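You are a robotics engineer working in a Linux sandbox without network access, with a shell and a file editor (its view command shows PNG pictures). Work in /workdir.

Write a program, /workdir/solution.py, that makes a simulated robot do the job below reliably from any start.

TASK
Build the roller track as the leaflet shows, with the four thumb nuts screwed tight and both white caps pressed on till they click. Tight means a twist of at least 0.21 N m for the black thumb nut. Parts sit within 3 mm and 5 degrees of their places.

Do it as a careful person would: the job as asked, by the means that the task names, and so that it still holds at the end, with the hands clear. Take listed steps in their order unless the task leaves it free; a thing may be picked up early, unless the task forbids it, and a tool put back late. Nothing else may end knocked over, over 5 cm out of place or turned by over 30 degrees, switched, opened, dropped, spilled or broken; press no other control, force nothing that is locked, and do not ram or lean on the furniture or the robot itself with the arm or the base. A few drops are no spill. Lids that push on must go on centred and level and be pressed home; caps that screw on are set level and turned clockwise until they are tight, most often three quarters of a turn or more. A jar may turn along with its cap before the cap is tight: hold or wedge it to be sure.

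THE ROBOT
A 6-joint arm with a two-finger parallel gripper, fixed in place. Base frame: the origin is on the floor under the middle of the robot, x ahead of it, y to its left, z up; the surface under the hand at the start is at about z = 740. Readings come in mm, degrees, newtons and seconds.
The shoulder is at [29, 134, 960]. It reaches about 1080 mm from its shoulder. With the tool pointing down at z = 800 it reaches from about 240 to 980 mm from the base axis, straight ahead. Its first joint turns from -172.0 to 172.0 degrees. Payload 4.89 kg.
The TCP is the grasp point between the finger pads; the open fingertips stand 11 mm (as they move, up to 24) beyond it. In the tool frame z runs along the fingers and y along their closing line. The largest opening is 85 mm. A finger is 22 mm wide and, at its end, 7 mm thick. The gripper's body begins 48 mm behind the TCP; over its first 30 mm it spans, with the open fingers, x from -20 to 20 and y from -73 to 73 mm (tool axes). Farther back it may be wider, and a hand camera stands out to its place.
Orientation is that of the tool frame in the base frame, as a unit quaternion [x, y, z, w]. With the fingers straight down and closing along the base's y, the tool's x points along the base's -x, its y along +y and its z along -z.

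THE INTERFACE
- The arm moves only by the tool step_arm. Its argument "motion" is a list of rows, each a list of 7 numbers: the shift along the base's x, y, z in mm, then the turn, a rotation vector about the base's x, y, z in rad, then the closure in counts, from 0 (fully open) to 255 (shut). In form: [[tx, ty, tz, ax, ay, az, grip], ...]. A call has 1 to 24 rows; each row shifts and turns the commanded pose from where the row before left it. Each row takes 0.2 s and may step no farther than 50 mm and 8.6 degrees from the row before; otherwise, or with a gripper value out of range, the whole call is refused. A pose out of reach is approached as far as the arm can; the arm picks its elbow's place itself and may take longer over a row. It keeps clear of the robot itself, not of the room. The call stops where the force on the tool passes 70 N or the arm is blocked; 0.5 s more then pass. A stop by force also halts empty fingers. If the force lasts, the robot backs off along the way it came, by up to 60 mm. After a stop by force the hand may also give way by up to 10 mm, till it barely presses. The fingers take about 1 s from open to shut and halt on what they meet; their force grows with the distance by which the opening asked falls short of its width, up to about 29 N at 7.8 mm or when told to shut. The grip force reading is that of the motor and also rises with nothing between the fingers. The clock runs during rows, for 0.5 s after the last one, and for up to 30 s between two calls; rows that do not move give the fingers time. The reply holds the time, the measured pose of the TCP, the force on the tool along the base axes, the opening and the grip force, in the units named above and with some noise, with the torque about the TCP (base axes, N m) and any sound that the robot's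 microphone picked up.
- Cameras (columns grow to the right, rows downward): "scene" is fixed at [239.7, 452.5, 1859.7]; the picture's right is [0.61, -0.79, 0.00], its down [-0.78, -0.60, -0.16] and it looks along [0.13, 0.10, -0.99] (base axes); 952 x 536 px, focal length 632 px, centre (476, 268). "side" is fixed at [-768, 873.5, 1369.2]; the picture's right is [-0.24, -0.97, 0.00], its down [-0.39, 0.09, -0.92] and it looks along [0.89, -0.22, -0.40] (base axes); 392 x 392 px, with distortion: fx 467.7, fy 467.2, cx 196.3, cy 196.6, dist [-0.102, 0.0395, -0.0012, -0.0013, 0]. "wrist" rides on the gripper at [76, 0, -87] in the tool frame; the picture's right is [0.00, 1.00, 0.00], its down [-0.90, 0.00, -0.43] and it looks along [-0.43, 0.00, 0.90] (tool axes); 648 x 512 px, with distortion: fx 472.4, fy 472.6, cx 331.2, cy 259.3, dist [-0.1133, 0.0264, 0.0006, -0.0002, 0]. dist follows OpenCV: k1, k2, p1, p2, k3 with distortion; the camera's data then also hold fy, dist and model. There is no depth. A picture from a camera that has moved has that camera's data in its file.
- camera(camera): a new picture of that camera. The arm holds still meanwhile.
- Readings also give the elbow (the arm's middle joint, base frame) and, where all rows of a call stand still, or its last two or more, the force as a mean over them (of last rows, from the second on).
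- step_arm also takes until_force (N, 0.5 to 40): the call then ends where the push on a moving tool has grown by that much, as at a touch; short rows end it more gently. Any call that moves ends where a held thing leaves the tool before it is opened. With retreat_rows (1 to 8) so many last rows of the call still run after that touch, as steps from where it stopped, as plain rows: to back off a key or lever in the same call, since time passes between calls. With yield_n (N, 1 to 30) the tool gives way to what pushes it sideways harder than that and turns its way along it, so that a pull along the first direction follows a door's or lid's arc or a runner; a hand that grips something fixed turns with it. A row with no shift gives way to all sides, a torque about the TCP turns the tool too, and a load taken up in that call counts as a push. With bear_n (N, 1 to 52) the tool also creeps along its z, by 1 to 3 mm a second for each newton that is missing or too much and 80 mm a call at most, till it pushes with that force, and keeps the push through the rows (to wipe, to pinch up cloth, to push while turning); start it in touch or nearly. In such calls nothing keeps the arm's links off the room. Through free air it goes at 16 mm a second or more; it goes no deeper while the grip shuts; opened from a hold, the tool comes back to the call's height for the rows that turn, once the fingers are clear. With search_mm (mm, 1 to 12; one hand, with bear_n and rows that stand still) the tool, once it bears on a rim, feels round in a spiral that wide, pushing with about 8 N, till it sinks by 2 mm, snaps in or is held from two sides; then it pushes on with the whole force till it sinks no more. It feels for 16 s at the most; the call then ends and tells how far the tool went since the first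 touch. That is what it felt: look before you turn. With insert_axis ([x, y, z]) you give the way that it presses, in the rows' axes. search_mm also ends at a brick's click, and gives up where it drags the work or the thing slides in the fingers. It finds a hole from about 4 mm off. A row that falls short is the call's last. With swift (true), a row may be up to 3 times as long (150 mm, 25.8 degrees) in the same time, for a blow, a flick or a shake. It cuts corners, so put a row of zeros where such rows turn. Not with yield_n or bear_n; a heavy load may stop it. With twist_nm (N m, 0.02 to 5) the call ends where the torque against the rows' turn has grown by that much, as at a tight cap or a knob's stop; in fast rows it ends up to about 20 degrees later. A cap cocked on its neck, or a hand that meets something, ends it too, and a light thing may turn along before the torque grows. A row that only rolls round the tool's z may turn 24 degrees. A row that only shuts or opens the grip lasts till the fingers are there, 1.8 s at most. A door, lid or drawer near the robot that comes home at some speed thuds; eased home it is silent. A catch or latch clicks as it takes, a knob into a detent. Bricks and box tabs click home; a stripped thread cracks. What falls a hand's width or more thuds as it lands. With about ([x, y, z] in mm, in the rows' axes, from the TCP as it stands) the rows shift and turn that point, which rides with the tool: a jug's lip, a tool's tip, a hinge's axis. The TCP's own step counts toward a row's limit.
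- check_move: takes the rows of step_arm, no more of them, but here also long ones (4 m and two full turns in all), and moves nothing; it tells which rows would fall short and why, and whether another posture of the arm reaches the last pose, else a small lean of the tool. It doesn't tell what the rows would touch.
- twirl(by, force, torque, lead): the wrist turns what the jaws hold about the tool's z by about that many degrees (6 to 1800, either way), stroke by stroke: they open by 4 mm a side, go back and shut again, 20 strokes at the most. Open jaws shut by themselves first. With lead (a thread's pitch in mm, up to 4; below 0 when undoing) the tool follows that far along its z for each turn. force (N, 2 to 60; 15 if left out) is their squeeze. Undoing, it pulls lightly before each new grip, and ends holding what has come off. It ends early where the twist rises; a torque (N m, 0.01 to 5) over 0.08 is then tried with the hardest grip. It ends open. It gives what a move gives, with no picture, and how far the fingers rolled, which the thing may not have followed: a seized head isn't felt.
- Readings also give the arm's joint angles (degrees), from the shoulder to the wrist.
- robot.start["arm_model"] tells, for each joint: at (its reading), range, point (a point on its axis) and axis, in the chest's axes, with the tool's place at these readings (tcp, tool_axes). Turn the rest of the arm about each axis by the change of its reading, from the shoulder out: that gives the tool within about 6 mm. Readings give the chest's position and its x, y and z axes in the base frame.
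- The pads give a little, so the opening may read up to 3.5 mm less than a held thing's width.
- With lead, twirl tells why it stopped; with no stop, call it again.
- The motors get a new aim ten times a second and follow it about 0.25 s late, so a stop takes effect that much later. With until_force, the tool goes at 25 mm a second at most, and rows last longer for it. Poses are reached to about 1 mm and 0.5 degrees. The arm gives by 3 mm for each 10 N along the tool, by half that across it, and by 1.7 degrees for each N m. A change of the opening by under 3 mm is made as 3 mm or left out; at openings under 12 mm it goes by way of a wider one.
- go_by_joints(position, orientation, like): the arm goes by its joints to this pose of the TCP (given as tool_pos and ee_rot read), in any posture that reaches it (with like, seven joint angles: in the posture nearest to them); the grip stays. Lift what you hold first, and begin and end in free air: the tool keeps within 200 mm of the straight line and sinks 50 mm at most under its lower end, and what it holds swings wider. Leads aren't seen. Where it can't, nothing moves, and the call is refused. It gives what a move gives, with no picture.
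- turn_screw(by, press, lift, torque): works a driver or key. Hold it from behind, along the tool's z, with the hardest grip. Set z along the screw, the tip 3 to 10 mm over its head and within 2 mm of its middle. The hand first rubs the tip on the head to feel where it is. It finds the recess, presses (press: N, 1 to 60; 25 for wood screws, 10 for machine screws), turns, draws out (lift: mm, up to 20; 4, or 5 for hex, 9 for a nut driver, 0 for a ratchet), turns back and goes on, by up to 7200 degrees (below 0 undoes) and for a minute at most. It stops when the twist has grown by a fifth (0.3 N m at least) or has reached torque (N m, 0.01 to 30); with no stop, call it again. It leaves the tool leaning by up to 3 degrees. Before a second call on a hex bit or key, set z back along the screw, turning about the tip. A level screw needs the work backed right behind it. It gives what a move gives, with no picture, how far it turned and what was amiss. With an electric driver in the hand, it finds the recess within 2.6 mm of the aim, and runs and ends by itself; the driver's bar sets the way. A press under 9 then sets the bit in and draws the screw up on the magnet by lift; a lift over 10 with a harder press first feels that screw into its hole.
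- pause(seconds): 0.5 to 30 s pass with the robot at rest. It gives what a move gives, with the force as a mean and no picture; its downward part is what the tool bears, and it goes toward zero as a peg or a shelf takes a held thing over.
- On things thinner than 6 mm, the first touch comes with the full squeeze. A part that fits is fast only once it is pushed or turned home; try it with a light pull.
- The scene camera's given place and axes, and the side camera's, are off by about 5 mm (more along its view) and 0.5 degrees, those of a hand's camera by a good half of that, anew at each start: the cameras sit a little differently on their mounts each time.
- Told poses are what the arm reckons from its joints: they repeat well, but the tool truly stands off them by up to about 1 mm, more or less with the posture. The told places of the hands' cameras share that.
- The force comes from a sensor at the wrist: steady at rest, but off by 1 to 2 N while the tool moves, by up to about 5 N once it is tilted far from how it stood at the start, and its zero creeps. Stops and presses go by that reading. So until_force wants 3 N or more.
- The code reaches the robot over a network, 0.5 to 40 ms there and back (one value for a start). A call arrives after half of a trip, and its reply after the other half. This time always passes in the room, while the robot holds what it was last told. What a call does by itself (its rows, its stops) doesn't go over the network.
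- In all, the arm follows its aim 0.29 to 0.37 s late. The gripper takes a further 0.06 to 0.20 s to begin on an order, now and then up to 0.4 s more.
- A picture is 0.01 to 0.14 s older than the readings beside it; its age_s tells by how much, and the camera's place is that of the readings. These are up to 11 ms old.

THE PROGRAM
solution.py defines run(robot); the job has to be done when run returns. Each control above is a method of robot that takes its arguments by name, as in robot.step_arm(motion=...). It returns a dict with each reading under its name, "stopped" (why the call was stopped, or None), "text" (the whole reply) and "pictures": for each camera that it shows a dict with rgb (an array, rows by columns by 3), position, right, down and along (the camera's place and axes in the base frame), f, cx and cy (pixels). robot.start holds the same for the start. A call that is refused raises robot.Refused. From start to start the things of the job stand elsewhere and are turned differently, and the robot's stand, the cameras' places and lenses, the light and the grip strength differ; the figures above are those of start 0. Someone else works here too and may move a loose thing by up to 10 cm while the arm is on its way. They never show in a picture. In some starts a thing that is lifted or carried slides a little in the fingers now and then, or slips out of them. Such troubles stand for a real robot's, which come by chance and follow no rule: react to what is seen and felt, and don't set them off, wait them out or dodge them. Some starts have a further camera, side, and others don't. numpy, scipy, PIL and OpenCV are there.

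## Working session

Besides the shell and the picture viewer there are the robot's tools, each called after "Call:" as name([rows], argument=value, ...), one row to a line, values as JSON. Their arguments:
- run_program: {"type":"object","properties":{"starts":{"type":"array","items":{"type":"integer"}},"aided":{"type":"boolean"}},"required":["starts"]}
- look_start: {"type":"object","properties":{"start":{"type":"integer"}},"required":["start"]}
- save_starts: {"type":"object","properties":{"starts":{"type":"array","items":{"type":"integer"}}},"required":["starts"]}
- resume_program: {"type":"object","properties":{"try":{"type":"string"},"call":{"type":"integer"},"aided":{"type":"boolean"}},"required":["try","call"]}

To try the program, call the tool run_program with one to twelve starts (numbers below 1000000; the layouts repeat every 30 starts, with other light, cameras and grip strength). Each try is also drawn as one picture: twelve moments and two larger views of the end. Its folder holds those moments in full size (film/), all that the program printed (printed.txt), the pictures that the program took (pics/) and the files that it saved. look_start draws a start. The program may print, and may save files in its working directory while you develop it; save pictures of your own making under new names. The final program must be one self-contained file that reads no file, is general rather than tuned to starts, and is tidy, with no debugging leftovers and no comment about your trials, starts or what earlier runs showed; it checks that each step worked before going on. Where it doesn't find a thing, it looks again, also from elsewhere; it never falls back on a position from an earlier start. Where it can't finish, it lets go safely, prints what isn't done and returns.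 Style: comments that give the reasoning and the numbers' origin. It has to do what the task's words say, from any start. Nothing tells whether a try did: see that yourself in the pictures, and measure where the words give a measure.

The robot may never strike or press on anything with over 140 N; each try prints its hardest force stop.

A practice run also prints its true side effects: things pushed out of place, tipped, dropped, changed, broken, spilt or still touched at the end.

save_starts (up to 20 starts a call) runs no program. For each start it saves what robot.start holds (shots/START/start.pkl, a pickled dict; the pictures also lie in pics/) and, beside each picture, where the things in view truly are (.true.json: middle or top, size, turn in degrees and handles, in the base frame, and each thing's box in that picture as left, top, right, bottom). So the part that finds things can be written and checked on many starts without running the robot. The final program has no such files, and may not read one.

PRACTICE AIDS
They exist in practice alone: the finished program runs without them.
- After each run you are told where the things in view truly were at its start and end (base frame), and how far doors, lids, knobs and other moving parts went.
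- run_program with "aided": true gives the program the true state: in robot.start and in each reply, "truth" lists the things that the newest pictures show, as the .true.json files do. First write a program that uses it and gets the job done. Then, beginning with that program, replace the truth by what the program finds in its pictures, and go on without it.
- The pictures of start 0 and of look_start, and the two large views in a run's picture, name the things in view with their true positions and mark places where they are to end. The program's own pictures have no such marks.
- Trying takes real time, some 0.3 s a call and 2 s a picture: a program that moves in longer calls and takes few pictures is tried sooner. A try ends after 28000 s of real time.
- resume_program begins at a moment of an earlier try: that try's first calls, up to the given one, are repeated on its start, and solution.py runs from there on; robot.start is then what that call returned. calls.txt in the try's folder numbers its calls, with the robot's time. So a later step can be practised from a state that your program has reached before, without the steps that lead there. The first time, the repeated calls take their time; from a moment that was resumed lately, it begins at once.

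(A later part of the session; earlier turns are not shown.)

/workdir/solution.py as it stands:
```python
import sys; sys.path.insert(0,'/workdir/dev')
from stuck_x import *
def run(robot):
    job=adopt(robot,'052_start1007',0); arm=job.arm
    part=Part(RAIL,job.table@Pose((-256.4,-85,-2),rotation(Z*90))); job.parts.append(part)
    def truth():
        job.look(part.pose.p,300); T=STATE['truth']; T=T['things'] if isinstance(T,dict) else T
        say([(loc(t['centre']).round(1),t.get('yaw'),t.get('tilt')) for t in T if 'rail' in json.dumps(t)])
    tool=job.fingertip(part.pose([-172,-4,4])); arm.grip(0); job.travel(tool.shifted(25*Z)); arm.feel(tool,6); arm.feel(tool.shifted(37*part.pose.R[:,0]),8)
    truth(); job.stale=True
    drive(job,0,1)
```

```bash
cd /workdir && cp solution.py /tmp/driver_flush.py && cp /tmp/final_052.py solution.py && cp /tmp/final_052.py dev/final_052.py && cat src/p5_bench.py
```

```text
# ---------------------------------------------------------------------------------------------
# The bench: where things are, and the ways between them
# ---------------------------------------------------------------------------------------------

def find_mat(view):
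    """The plate's rough pose from a scene picture: the green mat, with the plate as a gap in it,
    is sought as a pattern on the level of the table."""
    step, span = 5, np.arange(-1300, 1300, 5.0)
    grid = np.dstack([*np.meshgrid(span, span), np.full((len(span),) * 2, PLATE_OVER_FLOOR + MAT_Z)])
    green = sample(view.likeness("green"), view.project(grid))
    around = np.dstack(np.meshgrid(*[np.arange(-520, 521, step)] * 2))

    def match(yaw):
        x, y = np.moveaxis(around @ rotation(Z * yaw)[:2, :2], -1, 0)
        outside = np.maximum(np.abs(x) - MAT_X[1], np.abs(y - np.mean(MAT_Y)) - np.ptp(MAT_Y) / 2)
        pattern = np.select([(np.abs(x) < PLATE[0]) & (np.abs(y) < PLATE[1]), outside < 0, outside < 30], [-1, 1, -1])
        _, best, _, at = cv2.minMaxLoc(cv2.matchTemplate(green, pattern.astype(np.float32), cv2.TM_CCORR))
        return best / (pattern > 0).sum(), yaw, span[at[0]] + 520, span[at[1]] + 520

    rough = max(map(match, range(0, 360, 6)))[1]
    _, yaw, x, y = max(map(match, range(rough - 4, rough + 5)))
    return Pose((x, y, PLATE_OVER_FLOOR), rotation(Z * yaw))


def calibrate(plate, views, z_spread):
    """Fits the plate's pose and the wrist camera's mount together to the edges of plate and mat.
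    Views with different turns of the hand tell the two apart. Also gives the median miss in px."""
    outlines = ((rectangle((-PLATE[0], PLATE[0]), (-PLATE[1], PLATE[1]), 0), -1),
                (rectangle(MAT_X, MAT_Y, MAT_Z), 1))
    mount, moved = Pose(), np.zeros(10)
    for reach in (35, 20, 10, 5, 3, 2, 2):
        matches = []
        for view in views:
            view.set_mount(mount, 15 if reach > 5 else 5)
            for corners, green_inside in outlines:
                points, pixels, normals = along_line(view, plate, corners, 5)
                if reach > 3:
                    image, least = green_inside * view.likeness("green"), 0.12
                else:
                    image, least = view.rgb, 6
                found, _, good = find_edges(view, image, pixels, normals, reach, least)
                if green_inside < 0:    # where the plate's side shows, its top edge is not the outline
                    outward = np.where(np.abs(points[:, :1]) > PLATE[0] - 0.01, X, Y) * np.sign(points)
                    good &= ((plate.inv()(view.pose.p) - points) * outward).sum(1) < -5
                matches.append((view, points[good], found[good], normals[good]))

        def changed(x):
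            return plate.nudged(np.r_[x[:3], 0, 0, x[3]]), mount.nudged(x[4:])

        def residuals(x):
            there, camera = changed(x)
            return np.concatenate([((view.project(there(points), view.told @ camera) - found) * normals).sum(1)
                                   for view, points, found, normals in matches])

        # The mount is off by about 3 mm and 0.3 degrees; the table is level.
        step = solve(residuals, [50, 50, z_spread, 5, 3, 3, 3, 0.3, 0.3, 0.3], max(0.4, reach / 5), moved)
        misses = np.abs(residuals(step))
        (plate, mount), moved = changed(step), moved + step
    for view in views:
        view.set_mount(mount)
    return plate, mount, np.median(misses) if len(misses) > 500 else np.inf


def squared(kind, pose):
    """The same pose with the part's y level if it is round, and its z not downward if it may be either.
    A nut or cap that seems to lean by less than 8 degrees stands flat: the pictures are no better."""
    x, _, z = pose.R.T
    if kind.axis is X:
        return Pose(pose.p, axes(x, unit(Z - x * x[2])))
    if kind.axis is Z:
        return Pose(pose.p, axes(Z, z) if abs(z[2]) < 0.99 else axes(x, Z * np.sign(z[2])))
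    if kind in (BAR, STOP) and z[2] < -0.7:
        return pose.nudged(np.r_[0, 0, 0, 180 * X])
    return pose


class Part:
    def __init__(self, kind, pose):
        self.kind, self.pose, self.mounted = kind, pose, False
        self.turned = 0                 # degrees that a nut has been screwed on

    def is_same(self, other):
        return self.kind is other.kind and np.linalg.norm(self.pose.p - other.pose.p) < 12


class Bench:
    """What is known of the table, and the arm's ways and looks over it."""

    HIGHEST = 64                        # over the plate: a cap on its pin
    LEAFLET = unit(np.array([0, 1, -0.5]))      # it leans back by about 30 degrees, from y = 130 on

    def __init__(self, robot):
        self.robot, self.arm = robot, Arm(robot)
        self.table, self.plate = None, None     # the plate's frame as it lay at first, and as it lies now
        self.mount, self.bias = Pose(), Pose()  # the errors of the camera's told place and of a glance
        self.parts, self.doubtful, self.stale = [], [], False
        self.held, self.grasp = None, None      # the part in the hand and its pose in the tool's frame
        self.lost = None                        # a part that fell or was left, with the place where it should lie

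    # Ways

    def obstacles(self, *without):
        """(pose, half sizes) of boxes round all that is known, the table and the mat first."""
        return ([(self.table @ pose, half) for pose, half in FURNITURE]
                + [(self.plate @ pose, half) for pose, half in FITTINGS]
                + [(part.pose, part.kind.half) for part in self.parts if part not in (*without, self.held)])

    def leaflet_gap(self, points, radii):
        local = self.table.inv()(points)
        gap = ([0, 130, TABLE_Z] - local) @ self.LEAFLET
        return (np.maximum(gap, np.abs(local[:, 0]) - 320) - radii).min()

    def clearance(self, pose, opening, without=None):
        """The least distance from the hand to anything known."""
        points, radii = self.arm.balls(pose, opening)
        near = [solid for solid in self.obstacles(without) if box_distance(pose.p, *solid) < 330]
        return min([self.leaflet_gap(points, radii)] + [(box_distance(points, *b) - radii).min() for b in near])

    def aloft(self, pose):
        """The nearest pose, turned alike, that is above everything, off the leaflet and in reach."""
        tops = [part.pose(part.kind.points)[:, 2].max() for part in self.parts if part is not self.held]
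        ceiling = max([self.table.p[2] + self.HIGHEST] + tops) + 8
        for _ in range(40):
            points, radii = self.arm.balls(pose, self.arm.opening)
            if self.held:
                points = np.vstack([points, (pose @ self.grasp)(self.held.kind.corners)])
                radii = np.append(radii, np.zeros(8))
            over_table = self.table.inv()(points)[:, 1] + radii > TABLE_Y[0] - 25
            low = ceiling - (points[:, 2] - radii)[over_table].min(initial=np.inf)
            near = 10 - self.leaflet_gap(points, radii)
            far = self.arm.wrist(pose.p, pose.R[:, 2])[2] - self.arm.STRETCH[1]
            if max(low, near, far) < 0.5:
                break
            pose = pose.shifted(max(low, 0) * Z - max(near, 0) * self.table.R[:, 1]
                                + max(far, 0) * level(self.arm.hub - pose.p))
        return pose

    def travel(self, goal):
        """Up, across and down. The last joint's angle changes evenly, so it never winds up."""
        arm = self.arm
        ends = [(pose.p, pose.R[:, 2], arm.roll(pose)) for pose in (arm.aim, goal)]
        (p0, z0, roll0), (p1, z1, roll1) = ends
        n = int(max(np.linalg.norm(p1 - p0) / 38, np.hypot(roll1 - roll0, angle(z0, z1)) / 7)) + 1
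        way = [self.aloft(arm.with_roll(p0 + t * (p1 - p0), unit(z0 + t * (z1 - z0)), roll0 + t * (roll1 - roll0)))
               for t in np.linspace(0, 1, n + 1)]
        arm.move(*way, goal, step=49)

    def fingertip(self, point, edge=0):
        """The pose of the shut hand, upright if reach allows, whose tips are at a point. Leaning tips
        meet a flat face with their near edge first, so for that they are moved out by `edge`."""
        out = level(point - self.arm.hub)
        for lean in range(0, 45, 2):
            R = rotation(cross(out, Z) * lean) @ axes(-out, -Z)
            pose = Pose(point - R @ [edge * bool(lean), 0, tip_length(0)], R)
            if self.arm.reaches(pose.shifted(50 * Z)):
                break
        return pose

    # Looks

    def look(self, target, distance, heading=0, slant=25):
        """A wrist picture of a point. heading is the way the camera faces, from straight out; slant
        its angle from the vertical (25 with the tool upright). Where reach falls short, the hand
        leans out; for a steep view it may rather turn round the line of sight, which keeps the view."""
        out = level(target - self.arm.hub)
        facing = rotation(Z * heading) @ out
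        upright = rotation(cross(facing, Z) * (slant - 25)) @ axes(-facing, -Z)
        sight = CAMERA(unit(np.array([0, 0.08, 1])) * distance)     # a little off centre, away from the fingers
        options = itertools.product(range(0, 61, 4), (0, 180, 160, -160) if slant < 10 else (0,))
        for lean, spin in sorted(options, key=lambda option: option[0] + 20 * bool(option[1])):
            R = rotation(cross(out, Z) * lean) @ upright @ rotation(CAMERA.R[:, 2] * spin)
            pose = Pose(target - R @ sight, R)
            if self.arm.reaches(pose):
                break
        if self.arm.closure:            # the jaws open wide only where there is room
            self.arm.move(self.aloft(self.arm.aim))
            self.arm.grip(85)
        self.travel(self.aloft(pose))
        return self.arm.picture(self.mount)

    def overview(self, heading=0):
        """Pictures that cover the mat and the table round it, each spot at least twice."""
        xs = (-480, -330, -170, 0, 170, 330)
        if self.table.inv()(self.arm.at.p)[0] > 0:
            xs = xs[::-1]
        return [self.look(self.table([x, -85, MAT_Z]), 430, heading, 15) for x in xs]

    def close_views(self, kind, pose):
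        """Views from several sides. A long part is seen across, so that both its ends are in the
        picture, and a rail also from behind, as its notches may face either way."""
        if kind.half[0] < 50:
            return [self.look(pose.p, 215, heading) for heading in (-45, 0, 45)]
        along = level(pose.R[:, 0])
        across = bearing(pose.p - self.arm.hub, along) % 180 - 90
        looks = [(-0.35, across, 28), (0.35, across, 5)]
        if kind is RAIL:
            looks.append((0, across - np.copysign(150, across), 35))
        return [self.look(pose.p + shift * kind.half[0] * along, 120 + kind.half[0], heading, slant)
                for shift, heading, slant in looks]

    # The plate

    def find_plate(self):
        """Finds the plate and learns how the camera sits. Gives the pictures that were taken for it."""
        scene = self.robot.start["pictures"]["scene"]
        for _ in range(3):
            self.table = self.plate = find_mat(View(scene))
            views = self.overview()
            for x, y, heading, slant in ((90, -10, -80, 20), (60, 20, -30, 35), (0, -30, 0, 10),
                                         (-60, 20, 30, 35), (-90, -10, 80, 20)):
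                views.append(self.look(self.table([x, y, 0]), 260, heading, slant))
            plate, self.mount, miss = calibrate(self.table, views, 5)
            if miss < 0.6:
                break
            scene = self.robot.camera(camera="scene")["pictures"]["scene"]      # the arm is elsewhere now
        else:
            raise Trouble("the base plate was not found")
        # Pictures mix up the plate's height with the camera's; a light touch on it settles that.
        touch = self.fingertip(plate([0, -50, 0]))
        self.arm.grip(0)
        self.travel(touch.shifted(25 * Z))
        if not self.arm.feel(touch.shifted(-8 * Z), 4):
            raise Trouble("the base plate is not where it was seen")
        self.arm.rest()
        self.table, self.mount, _ = calibrate(plate.shifted((self.arm.at.p - touch.p)[2] * Z), views, 0.01)
        self.plate = self.table
        self.bias = self.glance()[1].inv() @ self.plate
        return views

    def glance(self):
        """(agreement, pose) of the plate in one picture. It is always the same view of edges that no
        mounted part can hide, so its error of about 1 mm stays the same too, and is taken out."""
        view = self.look(self.plate.p, 330, bearing(self.plate.p - self.arm.hub, self.plate.R[:, 1]), 30)
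        view.hide([self.plate(hull) for hull in TRACK], 3)
        view.hide([part.pose(part.kind.points) for part in self.parts if not part.mounted], 3)
        agreement, pose = likeliest(BASE, [fit(BASE, self.plate, [view], FLAT, r) for r in (NARROW, WIDE)], [view])
        return agreement, pose @ self.bias

    def follow_plate(self):
        """The plate lies loose on the mat, so it is looked at again after every step and every mishap.
        Glances differ by up to 0.7 mm; only a greater change is taken over, and then checked by another."""
        was, headings = self.plate, [0, 25]
        for _ in range(6):
            agreement, seen = self.glance()
            if agreement > 0.65:
                if np.linalg.norm(seen(BASE.points) - self.plate(BASE.points), axis=1).max() < 1:
                    break
                self.plate = seen
            elif headings:
                views = self.overview(headings.pop(0))[1:5]
                guesses = [was @ Pose(shift) for shift in box(range(-100, 101, 25), range(-100, 101, 25), [0])]
                self.plate = likeliest(BASE, [fit(BASE, guess, views, FLAT) for guess in guesses], views)[1]
        else:
            self.plate = was
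            raise Trouble("the base plate is not to be seen")
        for part in self.parts:
            if part.mounted:
                part.pose = self.plate @ was.inv() @ part.pose

    # Loose parts

    def ground(self, points):
        """The points moved up or down on to the table, the mat, the plate or the track."""
        local = self.plate.inv()(points)
        local[..., 2] = np.select([(np.abs(local[..., :2]) < PLATE).all(-1),
                                   within(self.table.inv()(points), MAT_X, MAT_Y)], [0, MAT_Z], TABLE_Z)
        for part in self.parts:
            if part.mounted and part.kind in (RAIL, ROLLER):        # 10 wider, which bridges the gaps between them
                over = (np.abs(part.pose.inv()(points)[..., :2]) < part.kind.half[:2] + 10).all(-1)
                top = part.pose.p[2] + part.kind.half[2] - self.plate.p[2]
                local[..., 2] = np.where(over, np.maximum(local[..., 2], top), local[..., 2])
        return self.plate(local)

    def colour_map(self, kind, views, grid):
        """How much of a kind's colour the views show at each point of a grid, and where none sees it."""
        known = [part.pose(part.kind.points) for part in self.parts if part.mounted and part.kind is kind]
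        if kind in (CAP, NUT):          # a roller's gleam is as white as a cap, its ends are as black as a nut
            known += [part.pose(ROLLER.points) for part in self.parts if part.kind is ROLLER]
        if kind is NUT:                 # and so is the plate
            known.append(self.plate(np.vstack([BASE.points, BASE.points + MAT_Z * Z])))
        liked, seen = np.zeros((2, *grid.shape[:2]), np.float32)
        for view in views:
            likeness = view.likeness(kind.colour) * view.free
            for points in known:
                cv2.fillConvexPoly(likeness, cv2.convexHull(view.project(points).astype(np.int32)), 0)
            pixels = view.project(grid)
            liked += sample(likeness, pixels)
            seen += sample(view.free, pixels)
        local = self.table.inv()(grid)  # the floor and the leaflet show all colours
        liked *= within(local, TABLE_X, TABLE_Y) & ~within(local, (-320, 320), (125, np.inf))
        return liked / np.maximum(seen, 1), seen == 0

    def sightings(self, kind, views, near=None):
        """(score, rough pose), best first, where the views show a kind's colour within its footprint
        and not round it. The search covers the table, or 250 mm round the point `near`."""
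        step = 2
        low, high = np.array([-640, -420]), np.array([640, 380])
        if near is not None:
            low, high = (self.table.inv()(near)[:2] + side * 250 for side in (-1, 1))
        x, y = np.meshgrid(*(np.arange(a, b, step) for a, b in zip(low, high)))
        middle = self.ground(self.table(np.dstack([x, y, 0 * x]))) + kind.half[2] * Z
        # Of a roller it is the upper side that looks like steel.
        liked, unseen = self.colour_map(kind, views, middle + 9 * Z * (kind is ROLLER))
        length, width = (71, 11) if kind is ROLLER else kind.half[:2]
        weight = 0.6 if kind in (RAIL, BAR) else 1      # its twin may lie alongside and fill half of the rim
        span = np.arange(-int(length / step) - 6, int(length / step) + 7) * step
        around = np.dstack(np.meshgrid(span, span))
        scores, yaws = np.zeros((2, *x.shape))
        for yaw in [0] if kind.axis is Z else range(0, 180, 2 if length > 100 else 4):
            local = np.abs(around @ rotation(Z * yaw)[:2, :2])
            outside = np.linalg.norm(local, axis=-1) - width if kind.axis is Z else (local - [length, width]).max(-1)
            inner, rim = outside < 0, (outside > 5) & (outside < 10)
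            score = (cv2.filter2D(liked, -1, inner / inner.sum())
                     - cv2.filter2D(liked + unseen, -1, rim / rim.sum()) * weight)
            yaws[score > scores] = yaw
            scores = np.maximum(scores, score)
        found = []
        while len(found) < kind.count + 4 and scores.max() > (0.3 if kind.axis is Z else 0.4):
            at = np.unravel_index(scores.argmax(), scores.shape)
            pose = Pose(middle[at], self.table.R @ rotation(Z * yaws[at]))
            found.append((scores[at], pose))
            scores[box_distance(middle, pose, kind.half + 60 * Z) < 7] = 0
        return found

    def missing(self, kind):
        return kind.count - sum(part.kind is kind and part.mounted for part in self.parts)

    def survey(self, views):
        """Finds the loose parts anew. Weak sightings are kept apart, to be looked at if need be."""
        self.parts, self.doubtful, self.stale = [part for part in self.parts if part.mounted], [], False
        for kind in filter(self.missing, KINDS):
            for rank, (score, pose) in enumerate(self.sightings(kind, views)):
                # Twins that touch hide each other's edges, which can draw a fit down into the mat.
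                fitted = fit(kind, pose, views, (8, 8, 3, 3, 3, 3))
                part = Part(kind, fitted.shifted(max(0, pose.p[2] - fitted.p[2]) * Z))
                (self.parts if rank < self.missing(kind) and score > 0.55 else self.doubtful).append(part)

    def inspect(self, part):
        """Measures a part from close by. Tells whether one was found about where it was thought to be."""
        kind = part.kind
        for _ in range(2):
            views = self.close_views(kind, part.pose)
            found = [pose for _, pose in self.sightings(kind, views, part.pose.p)]
            if not found:
                return False
            rough = min(found, key=lambda pose: np.linalg.norm(pose.p - part.pose.p))
            centred = np.linalg.norm((rough.p - part.pose.p)[:2]) < 25
            part.pose = rough
            if centred:
                break
        agreement, pose = measure(kind, [rough @ kind.lying(lie) for lie in kind.lies], views)
        if kind in (RAIL, BAR):
            # Long edges fit anywhere along their length, and a rail's four ways round share one
            # outline. Only ends, holes and notches tell, and a fit finds those within 4 mm.
            flips = both(turns(X, 0, 180), END_FOR_END) if kind is RAIL else turns(X, 0)
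            guesses = [pose @ Pose(shift * X, flip) for shift in range(-40, 41, 8) for flip in flips]
            agreement, pose = likeliest(kind, [fit(kind, guess, views, FREE, NARROW) for guess in guesses], views)
        part.pose = squared(kind, pose)
        # Print on the mat and gleams on the track may fit too, but only as a part that is sunk into them.
        fixed = self.obstacles(*[other for other in self.parts if not other.mounted])
        return agreement > 0.55 and min(box_distance(pose.p, *solid) for solid in fixed) > kind.half.min() - 4

    def on_plate(self, part):
        spine = part.pose(np.outer((-0.9, 0, 0.9), X * part.kind.half[0]))
        return (np.abs(self.plate.inv()(spine)[:, :2]) < PLATE).all(1).any()

    def loose(self, kind):
        """Yields the loose parts of a kind, each freshly measured: first what has fallen or lies in
        the way on the plate, then the nearer ones, which makes room for a hand that leans."""
        if self.stale:
            self.survey(self.overview())
        sure = sorted((part for part in self.parts if not part.mounted),
                      key=lambda part: (not self.on_plate(part), np.linalg.norm(part.pose.p - self.arm.hub)))
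        candidates, found, self.lost = [self.lost] * bool(self.lost) + sure + self.doubtful, [], None
        for part in candidates:
            if part.kind is kind and len(found) < self.missing(kind) and not any(map(part.is_same, found)):
                self.parts = [other for other in self.parts if other is not part]
                self.doubtful = [other for other in self.doubtful if other is not part]
                if self.inspect(part) and not any(map(part.is_same, found)):
                    self.parts = [other for other in self.parts if other.mounted or not part.is_same(other)] + [part]
                    found.append(part)
                    yield part
```

```bash
cd /workdir && cat src/p6_handling.py
```

```text
# ---------------------------------------------------------------------------------------------
# Taking parts up and putting them down
# ---------------------------------------------------------------------------------------------

def way_out(tool):
    """The direction in which the hand comes and goes: as near to straight up as the pads allow."""
    y = tool.R[:, 1]
    return unit(Z - y * y[2])


def grasps(kind, floors, pitches=None):
    """(cost, the tool's pose in the part's frame) for the ways to hold a part. floors lists, in the
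    part's frame, each way that is up while it is held, and how far the pads must keep above its foot."""
    low, high = kind.band
    line = np.linspace(low, high, 15)[:, None] * Z
    pitches = pitches or (range(-180, 180, 5) if kind.axis is Z else range(-40, 41, 10))
    for pitch, side, along, depth in itertools.product(pitches, (1, -1), kind.holds, (1, -2, -4.5)):
        z = rotation(Y * pitch) @ -Z
        if any(angle(-z, up) > STEEPEST for up, _ in floors):
            continue
        x = cross(side * Y, z)
        middle = -side * along * X
        tip = middle + (low + high) / 2 * Z + ((high - low) / 2 + depth) * z
        for up, gap in floors * 2:
            lowest = tip @ up - 11 * abs(x @ up) - (kind.width / 2 + 5) * abs(up[1])
            tip += up * [1, 0, 1] / (1 - up[1] ** 2) * max(0, (kind.points @ up).min() + gap - lowest)
        covered = (((line + middle - tip) @ z < 0) & (np.abs((line + middle - tip) @ x) < 11)).mean()
        if covered > 0.3:
            cost = 30 * (1 - covered) + 20 * bool(along) + 5 * (1 - depth)
            yield cost, Pose(tip - tip_length(kind.width) * z, np.column_stack([x, side * Y, z]))


class Handling(Bench):
    """Goals are lists of (cost, pose) for a part; a grasp is the tool's pose in the part's frame."""

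    HOVER = 45
    BERTH = 1.5                         # that the fingers keep from other things, where they can

    def __init__(self, robot):
        super().__init__(robot)
        self.failed = []                # poses of the hand in which it did not get hold of a part
        self.berth = self.BERTH

    def hand_cost(self, tool, rise):
        """What speaks against this pose of the hand, or None where it or the way to it is out of reach."""
        lean, slack = tilt(tool, -Z), 5 * bool(self.held)       # a part is never held quite as it was planned
        poses = [tool.shifted(rise * way) for way in (0, Z, way_out(tool))]
        if lean > STEEPEST + slack or not all(self.arm.reaches(pose, slack) for pose in poses):
            return None
        roll = abs(self.arm.roll(tool))
        tried = sum(np.linalg.norm(tool.p - other.p) < 8 and np.abs(tool.R - other.R).max() < 0.2
                    for other in self.failed)
        return lean + lean ** 2 / 100 + 0.04 * roll + 0.1 * max(0, roll - 120) + 25 * tried

    def room(self, tool, part, margins):
        """The first of the margins by which the jaws can stand wider than the part on their way in.
        Once it is held there is less choice, and the fingers feel their way."""
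        least = -3 if self.held else self.berth
        if self.clearance(tool, part.kind.width, part) < min(least, 0):     # the tips swing forward as they shut
            return None
        for margin in margins:
            if all(self.clearance(tool.shifted(h * way_out(tool)), part.kind.width + margin, part) > least
                   for h in (0, 12, 30)):
                return margin
        return None

    def best_goal(self, part, grasp, goals, rise):
        """The best of the goals for a part that is held so, with the hand's cost added, or None."""
        options = [(cost, self.hand_cost(goal @ grasp, rise), goal) for cost, goal in goals]
        options = sorted(((cost + more, goal) for cost, more, goal in options if more is not None), key=lambda o: o[0])
        return next((option for option in options[:40] if self.room(option[1] @ grasp, part, (5,))), None)

    def plan(self, part, goals, rise, gap=3, ways=None):
        """The best (part's pose, grasp, margin) that also leads to one of the goals, or None."""
        up = goals[0][1].R[2]
        kind, options = part.kind, []
        # A hand that must lean across a block can take it askew, with wider jaws: the pads tip it square.
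        for spin, skew in itertools.product(kind.alike, (0, 7, -7, 14, -14, 21, -21) if kind.axis is None else (0,)):
            pose = part.pose @ Pose(R=spin @ rotation(X * skew))
            margins = [m for m in (16, 11, 7, 4) if m >= 4 + 2 * np.ptp(kind.band) * np.sin(np.radians(abs(skew)))]
            for cost, grasp in ways or grasps(kind, [(pose.R[2], 2.2), (up, gap)]):
                more = self.hand_cost(pose @ grasp, self.HOVER)
                if more is not None:
                    cost += more + 4 * abs(skew)
                    options.append((cost, angle(-grasp.R[:, 2], up), pose, grasp, margins or [16]))
        best, placings = (np.inf, None), {}
        for cost, least, pose, grasp, margins in sorted(options, key=lambda option: option[0] + option[1]):
            if cost + least > best[0]:
                break
            key = tuple(np.round([*grasp.p, *grasp.R[:, 0]], 1))
            if placings.get(key, True) and (margin := self.room(pose @ grasp, part, margins)):
                if key not in placings:
                    placings[key] = self.best_goal(part, grasp, goals, rise)
                if placings[key] and (total := cost + placings[key][0] + 80 / margin) < best[0]:
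                    best = total, (pose, grasp, margin)
        return best[1]

    def ease(self, tool, force, way, stages):
        """Comes up to a pose against `way`, by feel and in stages, each of which mends the aim.
        Tells whether it touched something."""
        return any(self.arm.feel(tool.shifted(height * way), force, 4) for height in stages)

    def rise(self):
        """Goes up by feel, so that nothing is dragged along. Tells whether the hand came free.
        8 N is well over the weight of any part, and less than it takes to lift the plate."""
        return not self.arm.feel(self.aloft(self.arm.aim).shifted(Z), 8, 20)

    def holding(self, kind):
        """The pads give by up to 3.5; a block that sits askew between them reads up to 2.5 wider."""
        return -4.5 < self.arm.opening - kind.width < 3

    def seize(self, part, pose, grasp, margin):
        """Grips the part, after a last look whether it is still there."""
        arm, kind, tool = self.arm, part.kind, pose @ grasp
        way = way_out(tool)
        self.travel(tool.shifted(self.HOVER * way))
        view = arm.picture(self.mount)
        there = squared(kind, pose) if kind.axis is X else part.pose
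        if likeliest(kind, [fit(kind, there, [view], (1,) * 6, NARROW)], [view])[0] < 0.45:
            self.failed.append(tool)
            raise Trouble(f"the {kind.name} is no longer where it was")
        arm.grip(kind.width + margin)
        blocked = self.ease(tool, 6, way, (20, 8, 0)) and way @ (arm.at.p - tool.p) > 2.5
        if not blocked:
            arm.grip(0)
        if blocked or not self.holding(kind):
            self.failed.append(tool)
            self.let_go(kind, margin)
            raise Trouble(f"the fingers did not get round the {kind.name}")
        # The pads turn the part square to them and bring it to their middle.
        held = arm.at.inv() @ pose
        held = held.turned(swing(held.R[:, 1], grasp.R[1]), held(grasp.p * [1, 0, 0]))
        part.pose, self.held, self.grasp = pose, part, held.shifted(-held(grasp.p * [1, 0, 0])[1] * Y)

    def take(self, part, pose, grasp, margin):
        """Grips the part and lifts it."""
        self.seize(part, pose, grasp, margin)
        if not (self.rise() or self.rise()):        # the first pull may only loosen a block that binds on a post
            self.failed.append(pose @ grasp)
            raise Trouble(f"the {part.kind.name} is caught on something")

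    def has_slid(self):
        """Looks how the part sits in the fingers, and notes a change. A block can slide and turn in the
        plane of the pads. A round part hangs from its middle, so it only slides down; of the shiny
        roller one picture can't tell that, and it is left to be felt."""
        kind, view = self.held.kind, self.arm.picture(self.mount)
        spread = (0.01 if kind is BAR else 8, 0.3, 8, 0.2, 10, 0.1)     # a bar shows no mark along its length
        if kind.axis is not None:
            spread = (0.01, 0.3, 8, 0.01, 0.01, 0.01)
        guess = view.tool @ self.grasp
        agreement, pose = likeliest(kind, [fit(kind, guess, [view], spread, r) for r in (NARROW, WIDE)], [view])
        if agreement < 0.3 or not self.holding(kind):
            raise Trouble(f"the {kind.name} is not in the fingers as it should be")
        slid = np.linalg.norm(pose(kind.corners) - guess(kind.corners), axis=1).max()
        if slid > 1.8 and kind is not ROLLER:       # a picture is good to about 0.5
            self.grasp = view.tool.inv() @ pose
            return True
        return False

    def release(self, kind, margin):
        if self.held:
            self.held.pose, self.held = self.arm.at @ self.grasp, None
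        self.arm.grip(kind.width + margin)

    def let_go(self, kind, margin=7):
        """Opens just enough and withdraws."""
        self.release(kind, margin)
        if self.arm.feel(self.arm.aim.shifted(25 * way_out(self.arm.aim)), 8, 10):
            raise Trouble(f"the fingers did not come off the {kind.name}")

    def bring(self, goals, rise):
        """Carries the held part to `rise` over the best goal and looks at it again.
        Gives that goal, and the tool's pose for it."""
        for _ in range(3):
            option = self.best_goal(self.held, self.grasp.inv(), goals, rise)
            if option is None:
                raise Trouble(f"the {self.held.kind.name} can't be brought to its place as it is held")
            goal = option[1]
            self.travel((goal @ self.grasp.inv()).shifted(rise * Z))
            if not self.has_slid():
                break
        return goal, goal @ self.grasp.inv()

    def spots(self, part, count):
        """Upright poses on the mat, near the part and the robot and with room all round."""
        kind = part.kind
        grid = box(np.arange(-410, 200, 15), np.arange(-205, 100, 15), [MAT_Z + kind.half[2]])
        places, found = self.table(grid), []
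        for yaw in (0,) if kind.axis is Z else (0, 90):
            skin = grid[:, None] + fill(kind.corners, 25) @ rotation(Z * yaw).T
            room = np.min([box_distance(self.table(skin), *solid) for solid in self.obstacles(part)[2:]], (0, 2))
            edge = np.minimum(skin[..., :2] - [MAT_X[0], MAT_Y[0]], [MAT_X[1], MAT_Y[1]] - skin[..., :2]).min((1, 2))
            costs = (0.02 * np.linalg.norm(places - part.pose.p, axis=1) + 0.3 * np.maximum(60 - room, 0)
                     + 0.3 * np.maximum(40 - edge, 0) + 0.03 * np.linalg.norm(places - self.arm.hub, axis=1))
            found += [(cost, Pose(place, self.table.R @ rotation(Z * yaw)))
                      for cost, place, free in zip(costs, places, (room > 15) & (edge > 3)) if free]
        chosen = []
        for cost, pose in sorted(found, key=lambda spot: spot[0]):
            if len(chosen) < count and all(np.linalg.norm(pose.p - other.p) > 40 for _, other in chosen):
                chosen.append((cost, pose))
        return chosen

    def shift(self, part, goals, gap, rise=30):
        """Sets a part down on one of the goals on the mat, still holding it. Tells whether there was a way."""
        plan = goals and self.plan(part, goals, rise, gap)
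        if plan:
            self.take(part, *plan)
            self.ease(self.bring(goals, rise)[1], 3.5, Z, (12, 3, -2))
        return bool(plan)

    @contextlib.contextmanager
    def stand_in(self, part, depth):
        """Puts a plain block in the stead of a real one, with its z up as it lies and its y the way
        that a fallen one has to fall. It is to be held by its top `depth` mm."""
        kind, (_, y, z), on_side = part.kind, part.pose.R.T, 45 < tilt(part.pose) < 135
        up, fall = (np.sign(y[2]) * y, -z) if on_side else (np.sign(z[2]) * z, y)
        size = 2 * kind.half[[0, 2, 1] if on_side else [0, 1, 2]]
        plain = Kind(kind.name, kind.colour, 1, size, band=(size[2] / 2 - depth, size[2] / 2), lies=[],
                     alike=turns(Z, 0) if on_side and kind is RAIL else END_FOR_END)
        other = Part(plain, Pose(part.pose.p, axes(cross(fall, up), up)))
        inside = other.pose.inv() @ part.pose
        self.parts[self.parts.index(part)] = other
        try:
            yield other
        finally:
            self.parts[self.parts.index(other)] = part
            part.pose = other.pose @ inside

    def draw_aside(self, part):
        """Slides a rail or bar away from a neighbour that leaves no room for a finger, which wants 12 mm.
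        As it isn't lifted, it can be held wherever it is free, even by its very end."""
        with self.stand_in(part, 8) as other:
            kind, shifts = other.kind, np.outer(np.arange(-20, 21, 5), level(other.pose.R[:, 1]))
            skins = other.pose(fill(kind.corners, 6)) + shifts[:, None]
            room = np.min([box_distance(skins, *solid) for solid in self.obstacles(other)[2:]], (0, 2))
            if room[len(room) // 2] > min(12, room.max() - 3):
                return False
            shift = shifts[room.argmax()]
            goals = [(0, other.pose.shifted(shift) @ Pose(R=spin)) for spin in kind.alike]
            ways = [(cost + abs(along) / 5, grasp.shifted(along * X))
                    for cost, grasp in grasps(kind, [(Z, 2.2)], (0, 25, -25)) for along in range(-150, 151, 10)]
            plan = self.plan(other, goals, 30, ways=ways)
            if not plan:
                return self.nudge(other, unit(shift))
            self.seize(other, *plan)
            self.arm.feel(self.arm.aim.shifted(shift), 8)
            self.let_go(kind)
        return True

    def nudge(self, part, aside):
        """Frees an end that lies flush with its neighbour's: the shut fingertips push the block lengthwise
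        by a good pad's width. They keep to the side of its end face that is away from that neighbour."""
        half = part.kind.half
        for offset, end in itertools.product((4, 7, 10), (1, -1)):
            push = -35 * end * part.pose.R[:, 0]
            tool = self.fingertip(part.pose([end * (half[0] + 20), 0, half[2] - 8]) + offset * aside)
            if min(self.clearance(tool, 0), self.clearance(tool.shifted(push), 0, part),
                   self.leaflet_gap(part.pose(part.kind.corners) + push, 0)) > 1:
                self.stale = True
                self.arm.grip(0)
                self.travel(tool.shifted(25 * Z))
                if not self.arm.feel(tool, 6):
                    self.arm.feel(tool.shifted(push), 8)
                return True
        return False

    def topple(self, part):
        """Turns a rail or bar on to its next face. The pads can't get under it, so it is taken by its
        top and stood on one edge, leaning as far as the lower finger has room. The jaws loosen, and
        the hand draws away on an arc round that edge."""
        # At 45 degrees a block that is higher than wide falls by itself. A rail on its side is wider
        # than high, so the upper pad has to push it over, from a deeper and closer hold.
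        depth, lean, slack = (7, 30, 2) if part.kind is RAIL and tilt(part.pose) < 135 else (4.5, 45, 4)
        spots, roll = self.spots(part, 12), rotation(X * -lean)
        with self.stand_in(part, depth) as other:
            _, width, height = 2 * other.kind.half
            lift = -(other.kind.corners @ roll[2]).min() - part.kind.half[2]
            goals = [(cost, spot @ Pose(lift * Z, end @ roll)) for cost, spot in spots for end in END_FOR_END]
            if not self.shift(other, goals, -np.inf, 70):           # reach is needed for the drawing away
                return False
            self.release(other.kind, slack)
            spoke = np.array([0, -width, height - depth])           # from the edge to the upper pad's tip
            arc = np.linspace(0, np.degrees(np.arctan2(width, height)) + 15 - lean, 6)      # 15 past the balance
            poses = [self.arm.aim.shifted(other.pose.R @ (R @ spoke - spoke)) for R in turns(-X, *arc[1:])]
            away = poses[-1].shifted(12 * (level(other.pose.R[:, 1]) + Z))
            self.arm.send(self.arm.rows(poses + [away], 3), until_force=10)
            self.let_go(other.kind, 8)
        return True

    def upend(self, part):
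        """The end stop lies too flat to be toppled. It is stood on its end, from where it can be turned upright."""
        goals = [(cost, spot @ STOP.lying(R)) for cost, spot in self.spots(part, 3)
                 for R in both(turns(Y, -90), turns(Z, *range(0, 360, 30)))]
        with self.stand_in(part, 12) as other:
            if not self.shift(other, goals, 2.2):
                return False
            self.let_go(other.kind)
        return True

    def restage(self, part):
        """Brings a part a step nearer to standing upright and handy on the mat, if there is a way. A turn about
        the closing line is limited to some 120 degrees, so one that is upside down goes by way of its side."""
        kind = part.kind
        if kind in (RAIL, BAR) and not self.on_plate(part) and self.draw_aside(part):
            return True
        if kind in (RAIL, BAR) and tilt(part.pose) > 45:
            return self.topple(part)
        if kind is STOP and abs(part.pose.R[2, 1]) > 0.7 and not self.upend(part):
            return False
        spots = self.spots(part, 3)
        upright = [Pose(R=spin) for spin in (kind.alike if kind.axis is Z else END_FOR_END)]
        # On its side, its top is to point across or towards the robot, from where it is then taken.
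        on_side = [kind.lying(R) for R in both(turns(Y, -90), turns(Z, *range(0, 181, 30)))]
        # Where the leaning pads' corners would meet the mat first, the part is let go just above it.
        for lies, fall in itertools.product([upright, on_side] if kind.axis is Z else [upright], (0, 6)):
            goals = [(cost, (spot @ lie).shifted(fall * Z)) for cost, spot in spots for lie in lies]
            if self.shift(part, goals, 2.2 - fall):
                self.let_go(kind)
                return True
        return False

    def fetch(self, kind, goals, rise, ways=None):
        """Finds a loose part and takes it so that it can be brought to one of the goals. Where none
        can be had, the table is looked at from other sides, and the fingers make do with less room."""
        headings, self.berth = [0, 25, -25], self.BERTH
        for _ in range(7):
            awkward = []
            for part in self.loose(kind):
                plan = tilt(part.pose) < (8 if kind.axis is Z else 45) and self.plan(part, goals, rise, 3, ways)
                if plan:
                    self.take(part, *plan)
                    return part
                awkward.append(part)
                if self.on_plate(part):
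                    break
            if not any(map(self.restage, awkward)):
                if not headings:
                    break
                self.survey(self.overview(headings.pop(0)))
                self.berth -= 1.5 * bool(awkward)
        raise Trouble(f"there is no {kind.name} that can be taken")

    def recover(self):
        """After trouble: what is still in the fingers goes back where it lay, unless it is caught,
        and the hand gets clear. Anything may have moved, so all is looked at anew."""
        arm, part = self.arm, self.held
        self.stale = True
        arm.rest()
        if part and not self.holding(part.kind):
            under = arm.at @ self.grasp
            self.lost = Part(part.kind, Pose(self.ground(under.p) + part.kind.half[2] * Z, axes(under.R[:, 0], Z)))
            self.held = None
        elif part:
            if self.rise():
                tool = part.pose @ self.grasp.inv()
                self.travel(tool.shifted(40 * Z))
                self.ease(tool, 4, Z, (12, 0))
            self.lost = part
            self.let_go(part.kind)
        if not self.rise():
            arm.grip(min(85, arm.opening + 12))
            if not self.rise():
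                raise Trouble("the hand is caught")
        self.follow_plate()
```

```bash
cd /workdir && grep -n -E "^(!|>|<|#####)|stopped|force" runs/055_start1007/log.txt | cut -c1-220 | sed -n 20,200p
```

```text
79:   #41 t213/92 7 {'until_force': 6} at [-237.5  -55.9   47.8] F [-0.1  0.5 -0.6] T [-0.05  0.04  0.01] op 33.4/0 
80:   #42 t215/93 3 {'until_force': 6} at [-241.2  -56.1   36.4] F [-0.2  0.1 -0.8] T [ 0.01  0.03 -0.02] op 33.4/0 
81:   #43 t216/93 2 {'until_force': 6} at [-244.1  -56.2   28.9] F [-0.1  0.4 -0.6] T [-0.04  0.02  0.01] op 33.4/0 
82:   #44 t218/95 2  at [-243.6  -55.8   33.1] F [ 0.9 -0.6  4.1] T [-0.01  0.04 -0.02] op 0.0/33 stopped in row 2: the held thing left the tool; the commanded pose is now the measured one
83:! seize: the part has slipped out of the fingers
84:! draw_aside: the part has slipped out of the fingers
85:! restage: the part has slipped out of the fingers
86:!!! far rail: the part has slipped out of the fingers
87:> recover
89:   #46 t222/98 4 {'until_force': 8} at [-243.1  -55.9   97.9] F [-0.1 -0.4 -1.7] T [ 0.06  0.1  -0.05] op 0.0/34 
90:> follow_plate
95:< follow_plate [3.0s] [0. 0. 0.] [0. 0. 0.]
96:> occupant rail 
105:< occupant [9.5s] None
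113:> survey 
114:< survey [12.3s] 
140:> inspect rail
149:< inspect [24.3s] True [-258.09  -55.88   -1.54] [ 0.34  0.34 89.77]
150:> plan rail  15 3 
151:< plan [0.7s] None
152:> inspect rail
162:< inspect [24.2s] True [-276.63  -54.95   -1.61] [  0.66  -0.66 -90.27]
163:> plan rail  15 3 
164:< plan [0.9s] None
165:> restage rail
166:> draw_aside rail
167:> plan rail  30
168:< plan [5.0s] tool [-246.06  -55.92   29.11] tilt 21 roll 9 pitch 0 grasp [ 0.    0.   32.93] margin 16
169:> seize rail   16
174:   #89 t344/196 7 {'until_force': 6} at [-238.3  -56.8   47.8] F [-0.3  0.  -1.3] T [ 0.01  0.06 -0.01] op 33.8/0 
175:   #90 t345/196 4 {'until_force': 6} at [-242.8  -55.8   36.5] F [-0.1  0.1 -0.9] T [-0.02  0.05 -0.01] op 33.8/0 
176:   #91 t346/197 3 {'until_force': 6} at [-246.   -56.2   29.1] F [ 0.   0.3 -1.5] T [-0.05  0.09  0.02] op 33.8/0 
177:   #92 t348/198 2  at [-244.7  -55.6   33.8] F [ 1.  -0.2  3.7] T [ 0.01  0.11 -0.03] op 0.0/32 stopped in row 2: the held thing left the tool; the commanded pose is now the measured one
178:! seize: the part has slipped out of the fingers
179:! draw_aside: the part has slipped out of the fingers
180:! restage: the part has slipped out of the fingers
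181:!!! far rail: the part has slipped out of the fingers
182:> recover
184:   #94 t352/201 4 {'until_force': 8} at [-244.3  -55.6   97.7] F [-0.4  0.8 -1.7] T [-0.11  0.06  0.  ] op 0.0/32 
185:> follow_plate
190:< follow_plate [2.9s] [0. 0. 0.] [0. 0. 0.]
191:> occupant rail 
200:< occupant [8.6s] None
208:> survey 
209:< survey [12.8s] 
235:> inspect rail
244:< inspect [20.2s] True [-258.29  -55.99   -1.45] [ 0.46  0.51 89.76]
245:> plan rail  15 3 
246:< plan [0.2s] tool [-258.1   -55.98   15.98] tilt 1 roll 16 pitch 0 grasp [ 0.    0.   17.43] margin 16
247:> take rail   16
248:> seize rail   16
253:   #129 t433/263 7 {'until_force': 6} at [-258.3  -56.5   35.5] F [-0.2 -0.1  0.2] T [ 0.05 -0.01 -0.01] op 33.8/0 
254:   #130 t434/264 3 {'until_force': 6} at [-258.3  -56.2   32.9] F [-0.2 -0.1  0.9] T [ 0.02 -0.02 -0.01] op 33.8/0 stopped in row 3: FORCE
255:> let_go rail 16
256:   #131 t436/265 3 {'until_force': 8} at [-257.7  -56.1   57.5] F [-0.3  0.1 -1.1] T [ 0.01 -0.01  0.01] op 33.8/0 
257:! seize: the fingers did not get round the rail
258:! take: the fingers did not get round the rail
259:!!! far rail: the fingers did not get round the rail
260:> recover
262:   #133 t439/267 2 {'until_force': 8} at [-257.5  -56.3   96.6] F [-0.2  0.1 -0.8] T [ 0.03 -0.   -0.02] op 33.8/0 
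263:> follow_plate
268:< follow_plate [2.9s] [0. 0. 0.] [0. 0. 0.]
269:> occupant rail 
278:< occupant [10.9s] None
286:> survey 
287:< survey [13.0s] 
313:> inspect rail
322:< inspect [19.5s] True [-258.48  -55.96   -1.34] [ 0.54  0.54 89.77]
323:> plan rail  15 3 
324:< plan [0.7s] None
325:> inspect rail
335:< inspect [22.3s] True [-276.89  -54.98   -1.52] [  0.73  -0.73 -90.21]
336:> plan rail  15 3 
337:< plan [0.7s] None
338:> restage rail
339:> draw_aside rail
340:> plan rail  30
341:< plan [3.1s] tool [-246.31  -56.     29.25] tilt 22 roll 9 pitch 0 grasp [ 0.    0.   32.93] margin 16
342:> seize rail   16
347:   #176 t553/359 7 {'until_force': 6} at [-238.5  -55.6   47.9] F [-0.7  0.  -1.1] T [-0.01 -0.01 -0.02] op 33.8/0 
348:   #177 t554/359 4 {'until_force': 6} at [-243.6  -56.5   36.5] F [-0.2  0.1 -1. ] T [0.01 0.06 0.  ] op 33.8/0 
349:   #178 t555/360 2 {'until_force': 6} at [-246.3  -55.6   29.4] F [-0.2 -0.4 -1. ] T [ 0.04  0.07 -0.05] op 33.8/0 
350:   #179 t557/362 2  at [-245.1  -55.2   33.6] F [ 1.4 -0.7  3.1] T [0.03 0.06 0.  ] op 0.0/33 stopped in row 2: the held thing left the tool; the commanded pose is now the measured one
351:! seize: the part has slipped out of the fingers
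352:! draw_aside: the part has slipped out of the fingers
353:! restage: the part has slipped out of the fingers
354:!!! far rail: the part has slipped out of the fingers
355:> recover
357:   #181 t562/366 4 {'until_force': 8} at [-244.8  -55.5   97.4] F [-0.4  0.  -1.5] T [ 0.    0.04 -0.03] op 0.0/32 
358:> follow_plate
363:< follow_plate [3.4s] [0. 0. 0.] [0. 0. 0.]
364:> occupant rail 
373:< occupant [10.8s] None
381:> survey 
382:< survey [15.1s] 
408:> inspect rail
417:< inspect [19.6s] True [-259.49  -55.77   -1.49] [ 0.32  0.38 89.63]
418:> plan rail  15 3 
419:< plan [0.2s] tool [-259.64 -100.75   15.97] tilt 0 roll 17 pitch 0 grasp [-45.     0.    17.43] margin 16
420:> take rail   16
421:> seize rail   16
426:   #216 t643/438 7 {'until_force': 6} at [-259.9 -100.5   36.3] F [ 0.2 -0.1  0.2] T [ 0.01  0.07 -0.01] op 34.6/0 
427:   #217 t644/439 4 {'until_force': 6} at [-260.1 -100.6   32.9] F [ 0.4 -0.2  0.6] T [ 0.05  0.02 -0.01] op 34.6/0 stopped in row 4: FORCE
428:> let_go rail 16
429:   #218 t646/441 3 {'until_force': 8} at [-260.1 -100.7   57.4] F [ 0.1 -0.2 -0.8] T [ 0.04  0.04 -0.03] op 34.6/0 
430:! seize: the fingers did not get round the rail
431:! take: the fingers did not get round the rail
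432:!!! far rail: the fingers did not get round the rail
433:> recover
435:   #220 t650/442 2 {'until_force': 8} at [-260.4 -100.7   96.6] F [ 0.1 -0.4 -0.6] T [ 0.06  0.06 -0.03] op 34.6/0 
436:> follow_plate
441:< follow_plate [2.8s] [0. 0. 0.] [0. 0. 0.]
442:> occupant rail 
451:< occupant [8.0s] None
459:> survey 
460:< survey [9.3s] 
486:> inspect rail
495:< inspect [16.5s] True [-259.6   -55.88   -1.47] [ 0.14  0.19 89.61]
496:> plan rail  15 3 
497:< plan [0.3s] tool [-259.54  -55.87   15.96] tilt 0 roll 16 pitch 0 grasp [ 0.    0.   17.43] margin 16
498:> take rail   16
499:> seize rail   16
504:   #255 t723/494 7 {'until_force': 6} at [-259.4  -56.2   35.9] F [-0.2  0.4  0. ] T [-0.03  0.    0.02] op 34.6/0 
505:   #256 t724/495 3 {'until_force': 6} at [-259.3  -56.4   33.2] F [ 0.4 -0.1  0.6] T [0.03 0.06 0.02] op 34.6/0 stopped in row 3: FORCE
506:> let_go rail 16
507:   #257 t726/496 3 {'until_force': 8} at [-259.4  -56.2   57.9] F [-0.3 -0.4 -0.6] T [ 0.05 -0.01 -0.02] op 34.6/0 
508:! seize: the fingers did not get round the rail
509:! take: the fingers did not get round the rail
510:!!! far rail: the fingers did not get round the rail
511:> recover
513:   #259 t729/497 2 {'until_force': 8} at [-259.5  -56.1   96.3] F [-0.1  0.1 -0.8] T [-0.01  0.06 -0.03] op 34.6/0 
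514:> follow_plate
519:< follow_plate [2.7s] [0. 0. 0.] [0. 0. 0.]
520:> occupant rail 
529:< occupant [7.5s] None
537:> survey 
538:< survey [10.3s] 
564:> inspect rail
573:< inspect [18.2s] True [-259.54  -55.88   -1.17] [ 0.17  0.21 89.61]
574:> plan rail  15 3 
575:< plan [0.6s] None
576:> inspect rail
586:< inspect [17.3s] True [-277.48  -54.91   -1.56] [  0.72  -0.78 -90.36]
587:> plan rail  15 3 
588:< plan [0.6s] None
589:> restage rail
590:> draw_aside rail
591:> plan rail  30
592:< plan [2.8s] tool [-247.62  -55.94   29.52] tilt 21 roll 10 pitch 0 grasp [ 0.    0.   32.93] margin 16
593:> seize rail   16
598:   #302 t832/573 7 {'until_force': 6} at [-240.6  -55.4   48.1] F [-0.1  0.2 -0.8] T [-0.06  0.05  0.01] op 34.6/0 
599:   #303 t834/574 3 {'until_force': 6} at [-245.   -56.6   36.8] F [ 0.   0.1 -0.9] T [-0.03  0.06 -0.02] op 34.6/0 
600:   #304 t835/574 2 {'until_force': 6} at [-247.7  -56.3   29.2] F [-0.5  0.1 -0.9] T [-0.01 -0.01  0.  ] op 34.6/0 
601:   #305 t836/576 2  at [-246.7  -55.8   32.9] F [ 1.  -1.1  3. ] T [-0.01  0.03 -0.04] op 0.0/34 stopped in row 1: the held thing left the tool; the commanded pose is now the measured one
602:! seize: the part has slipped out of the fingers
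603:! draw_aside: the part has slipped out of the fingers
604:! restage: the part has slipped out of the fingers
605:!!! far rail: the part has slipped out of the fingers
606:> recover
608:   #307 t841/579 4 {'until_force': 8} at [-246.5  -56.    97.6] F [-0.4  0.1 -1.8] T [-0.04  0.06 -0.03] op 0.0/34 
609:> follow_plate
614:< follow_plate [2.7s] [0. 0. 0.] [0. 0. 0.]
615:> occupant rail 
624:< occupant [7.8s] None
632:> survey 
633:< survey [10.1s] 
659:> inspect rail
668:< inspect [21.4s] True [-262.4   -55.55   -1.5 ] [ 0.15  0.21 89.8 ]
669:> plan rail  15 3 
670:< plan [0.7s] None
671:> inspect rail
681:< inspect [24.3s] True [-280.42  -54.91   -1.45] [  0.73  -0.79 -90.27]
682:> plan rail  15 3 
683:< plan [0.7s] None
684:> restage rail
685:> draw_aside rail
686:> plan rail  30
687:< plan [3.3s] tool [-250.48  -55.57   29.19] tilt 21 roll 10 pitch 0 grasp [ 0.    0.   32.93] margin 16
688:> seize rail   16
693:   #350 t947/671 7 {'until_force': 6} at [-242.6  -55.4   48. ] F [ 0.1 -0.1 -0.8] T [ 0.01  0.06 -0.04] op 33.4/0 
694:   #351 t949/672 4 {'until_force': 6} at [-246.7  -55.6   36.6] F [-0.4  0.1 -0.7] T [-0.01  0.   -0.04] op 33.4/0 
```

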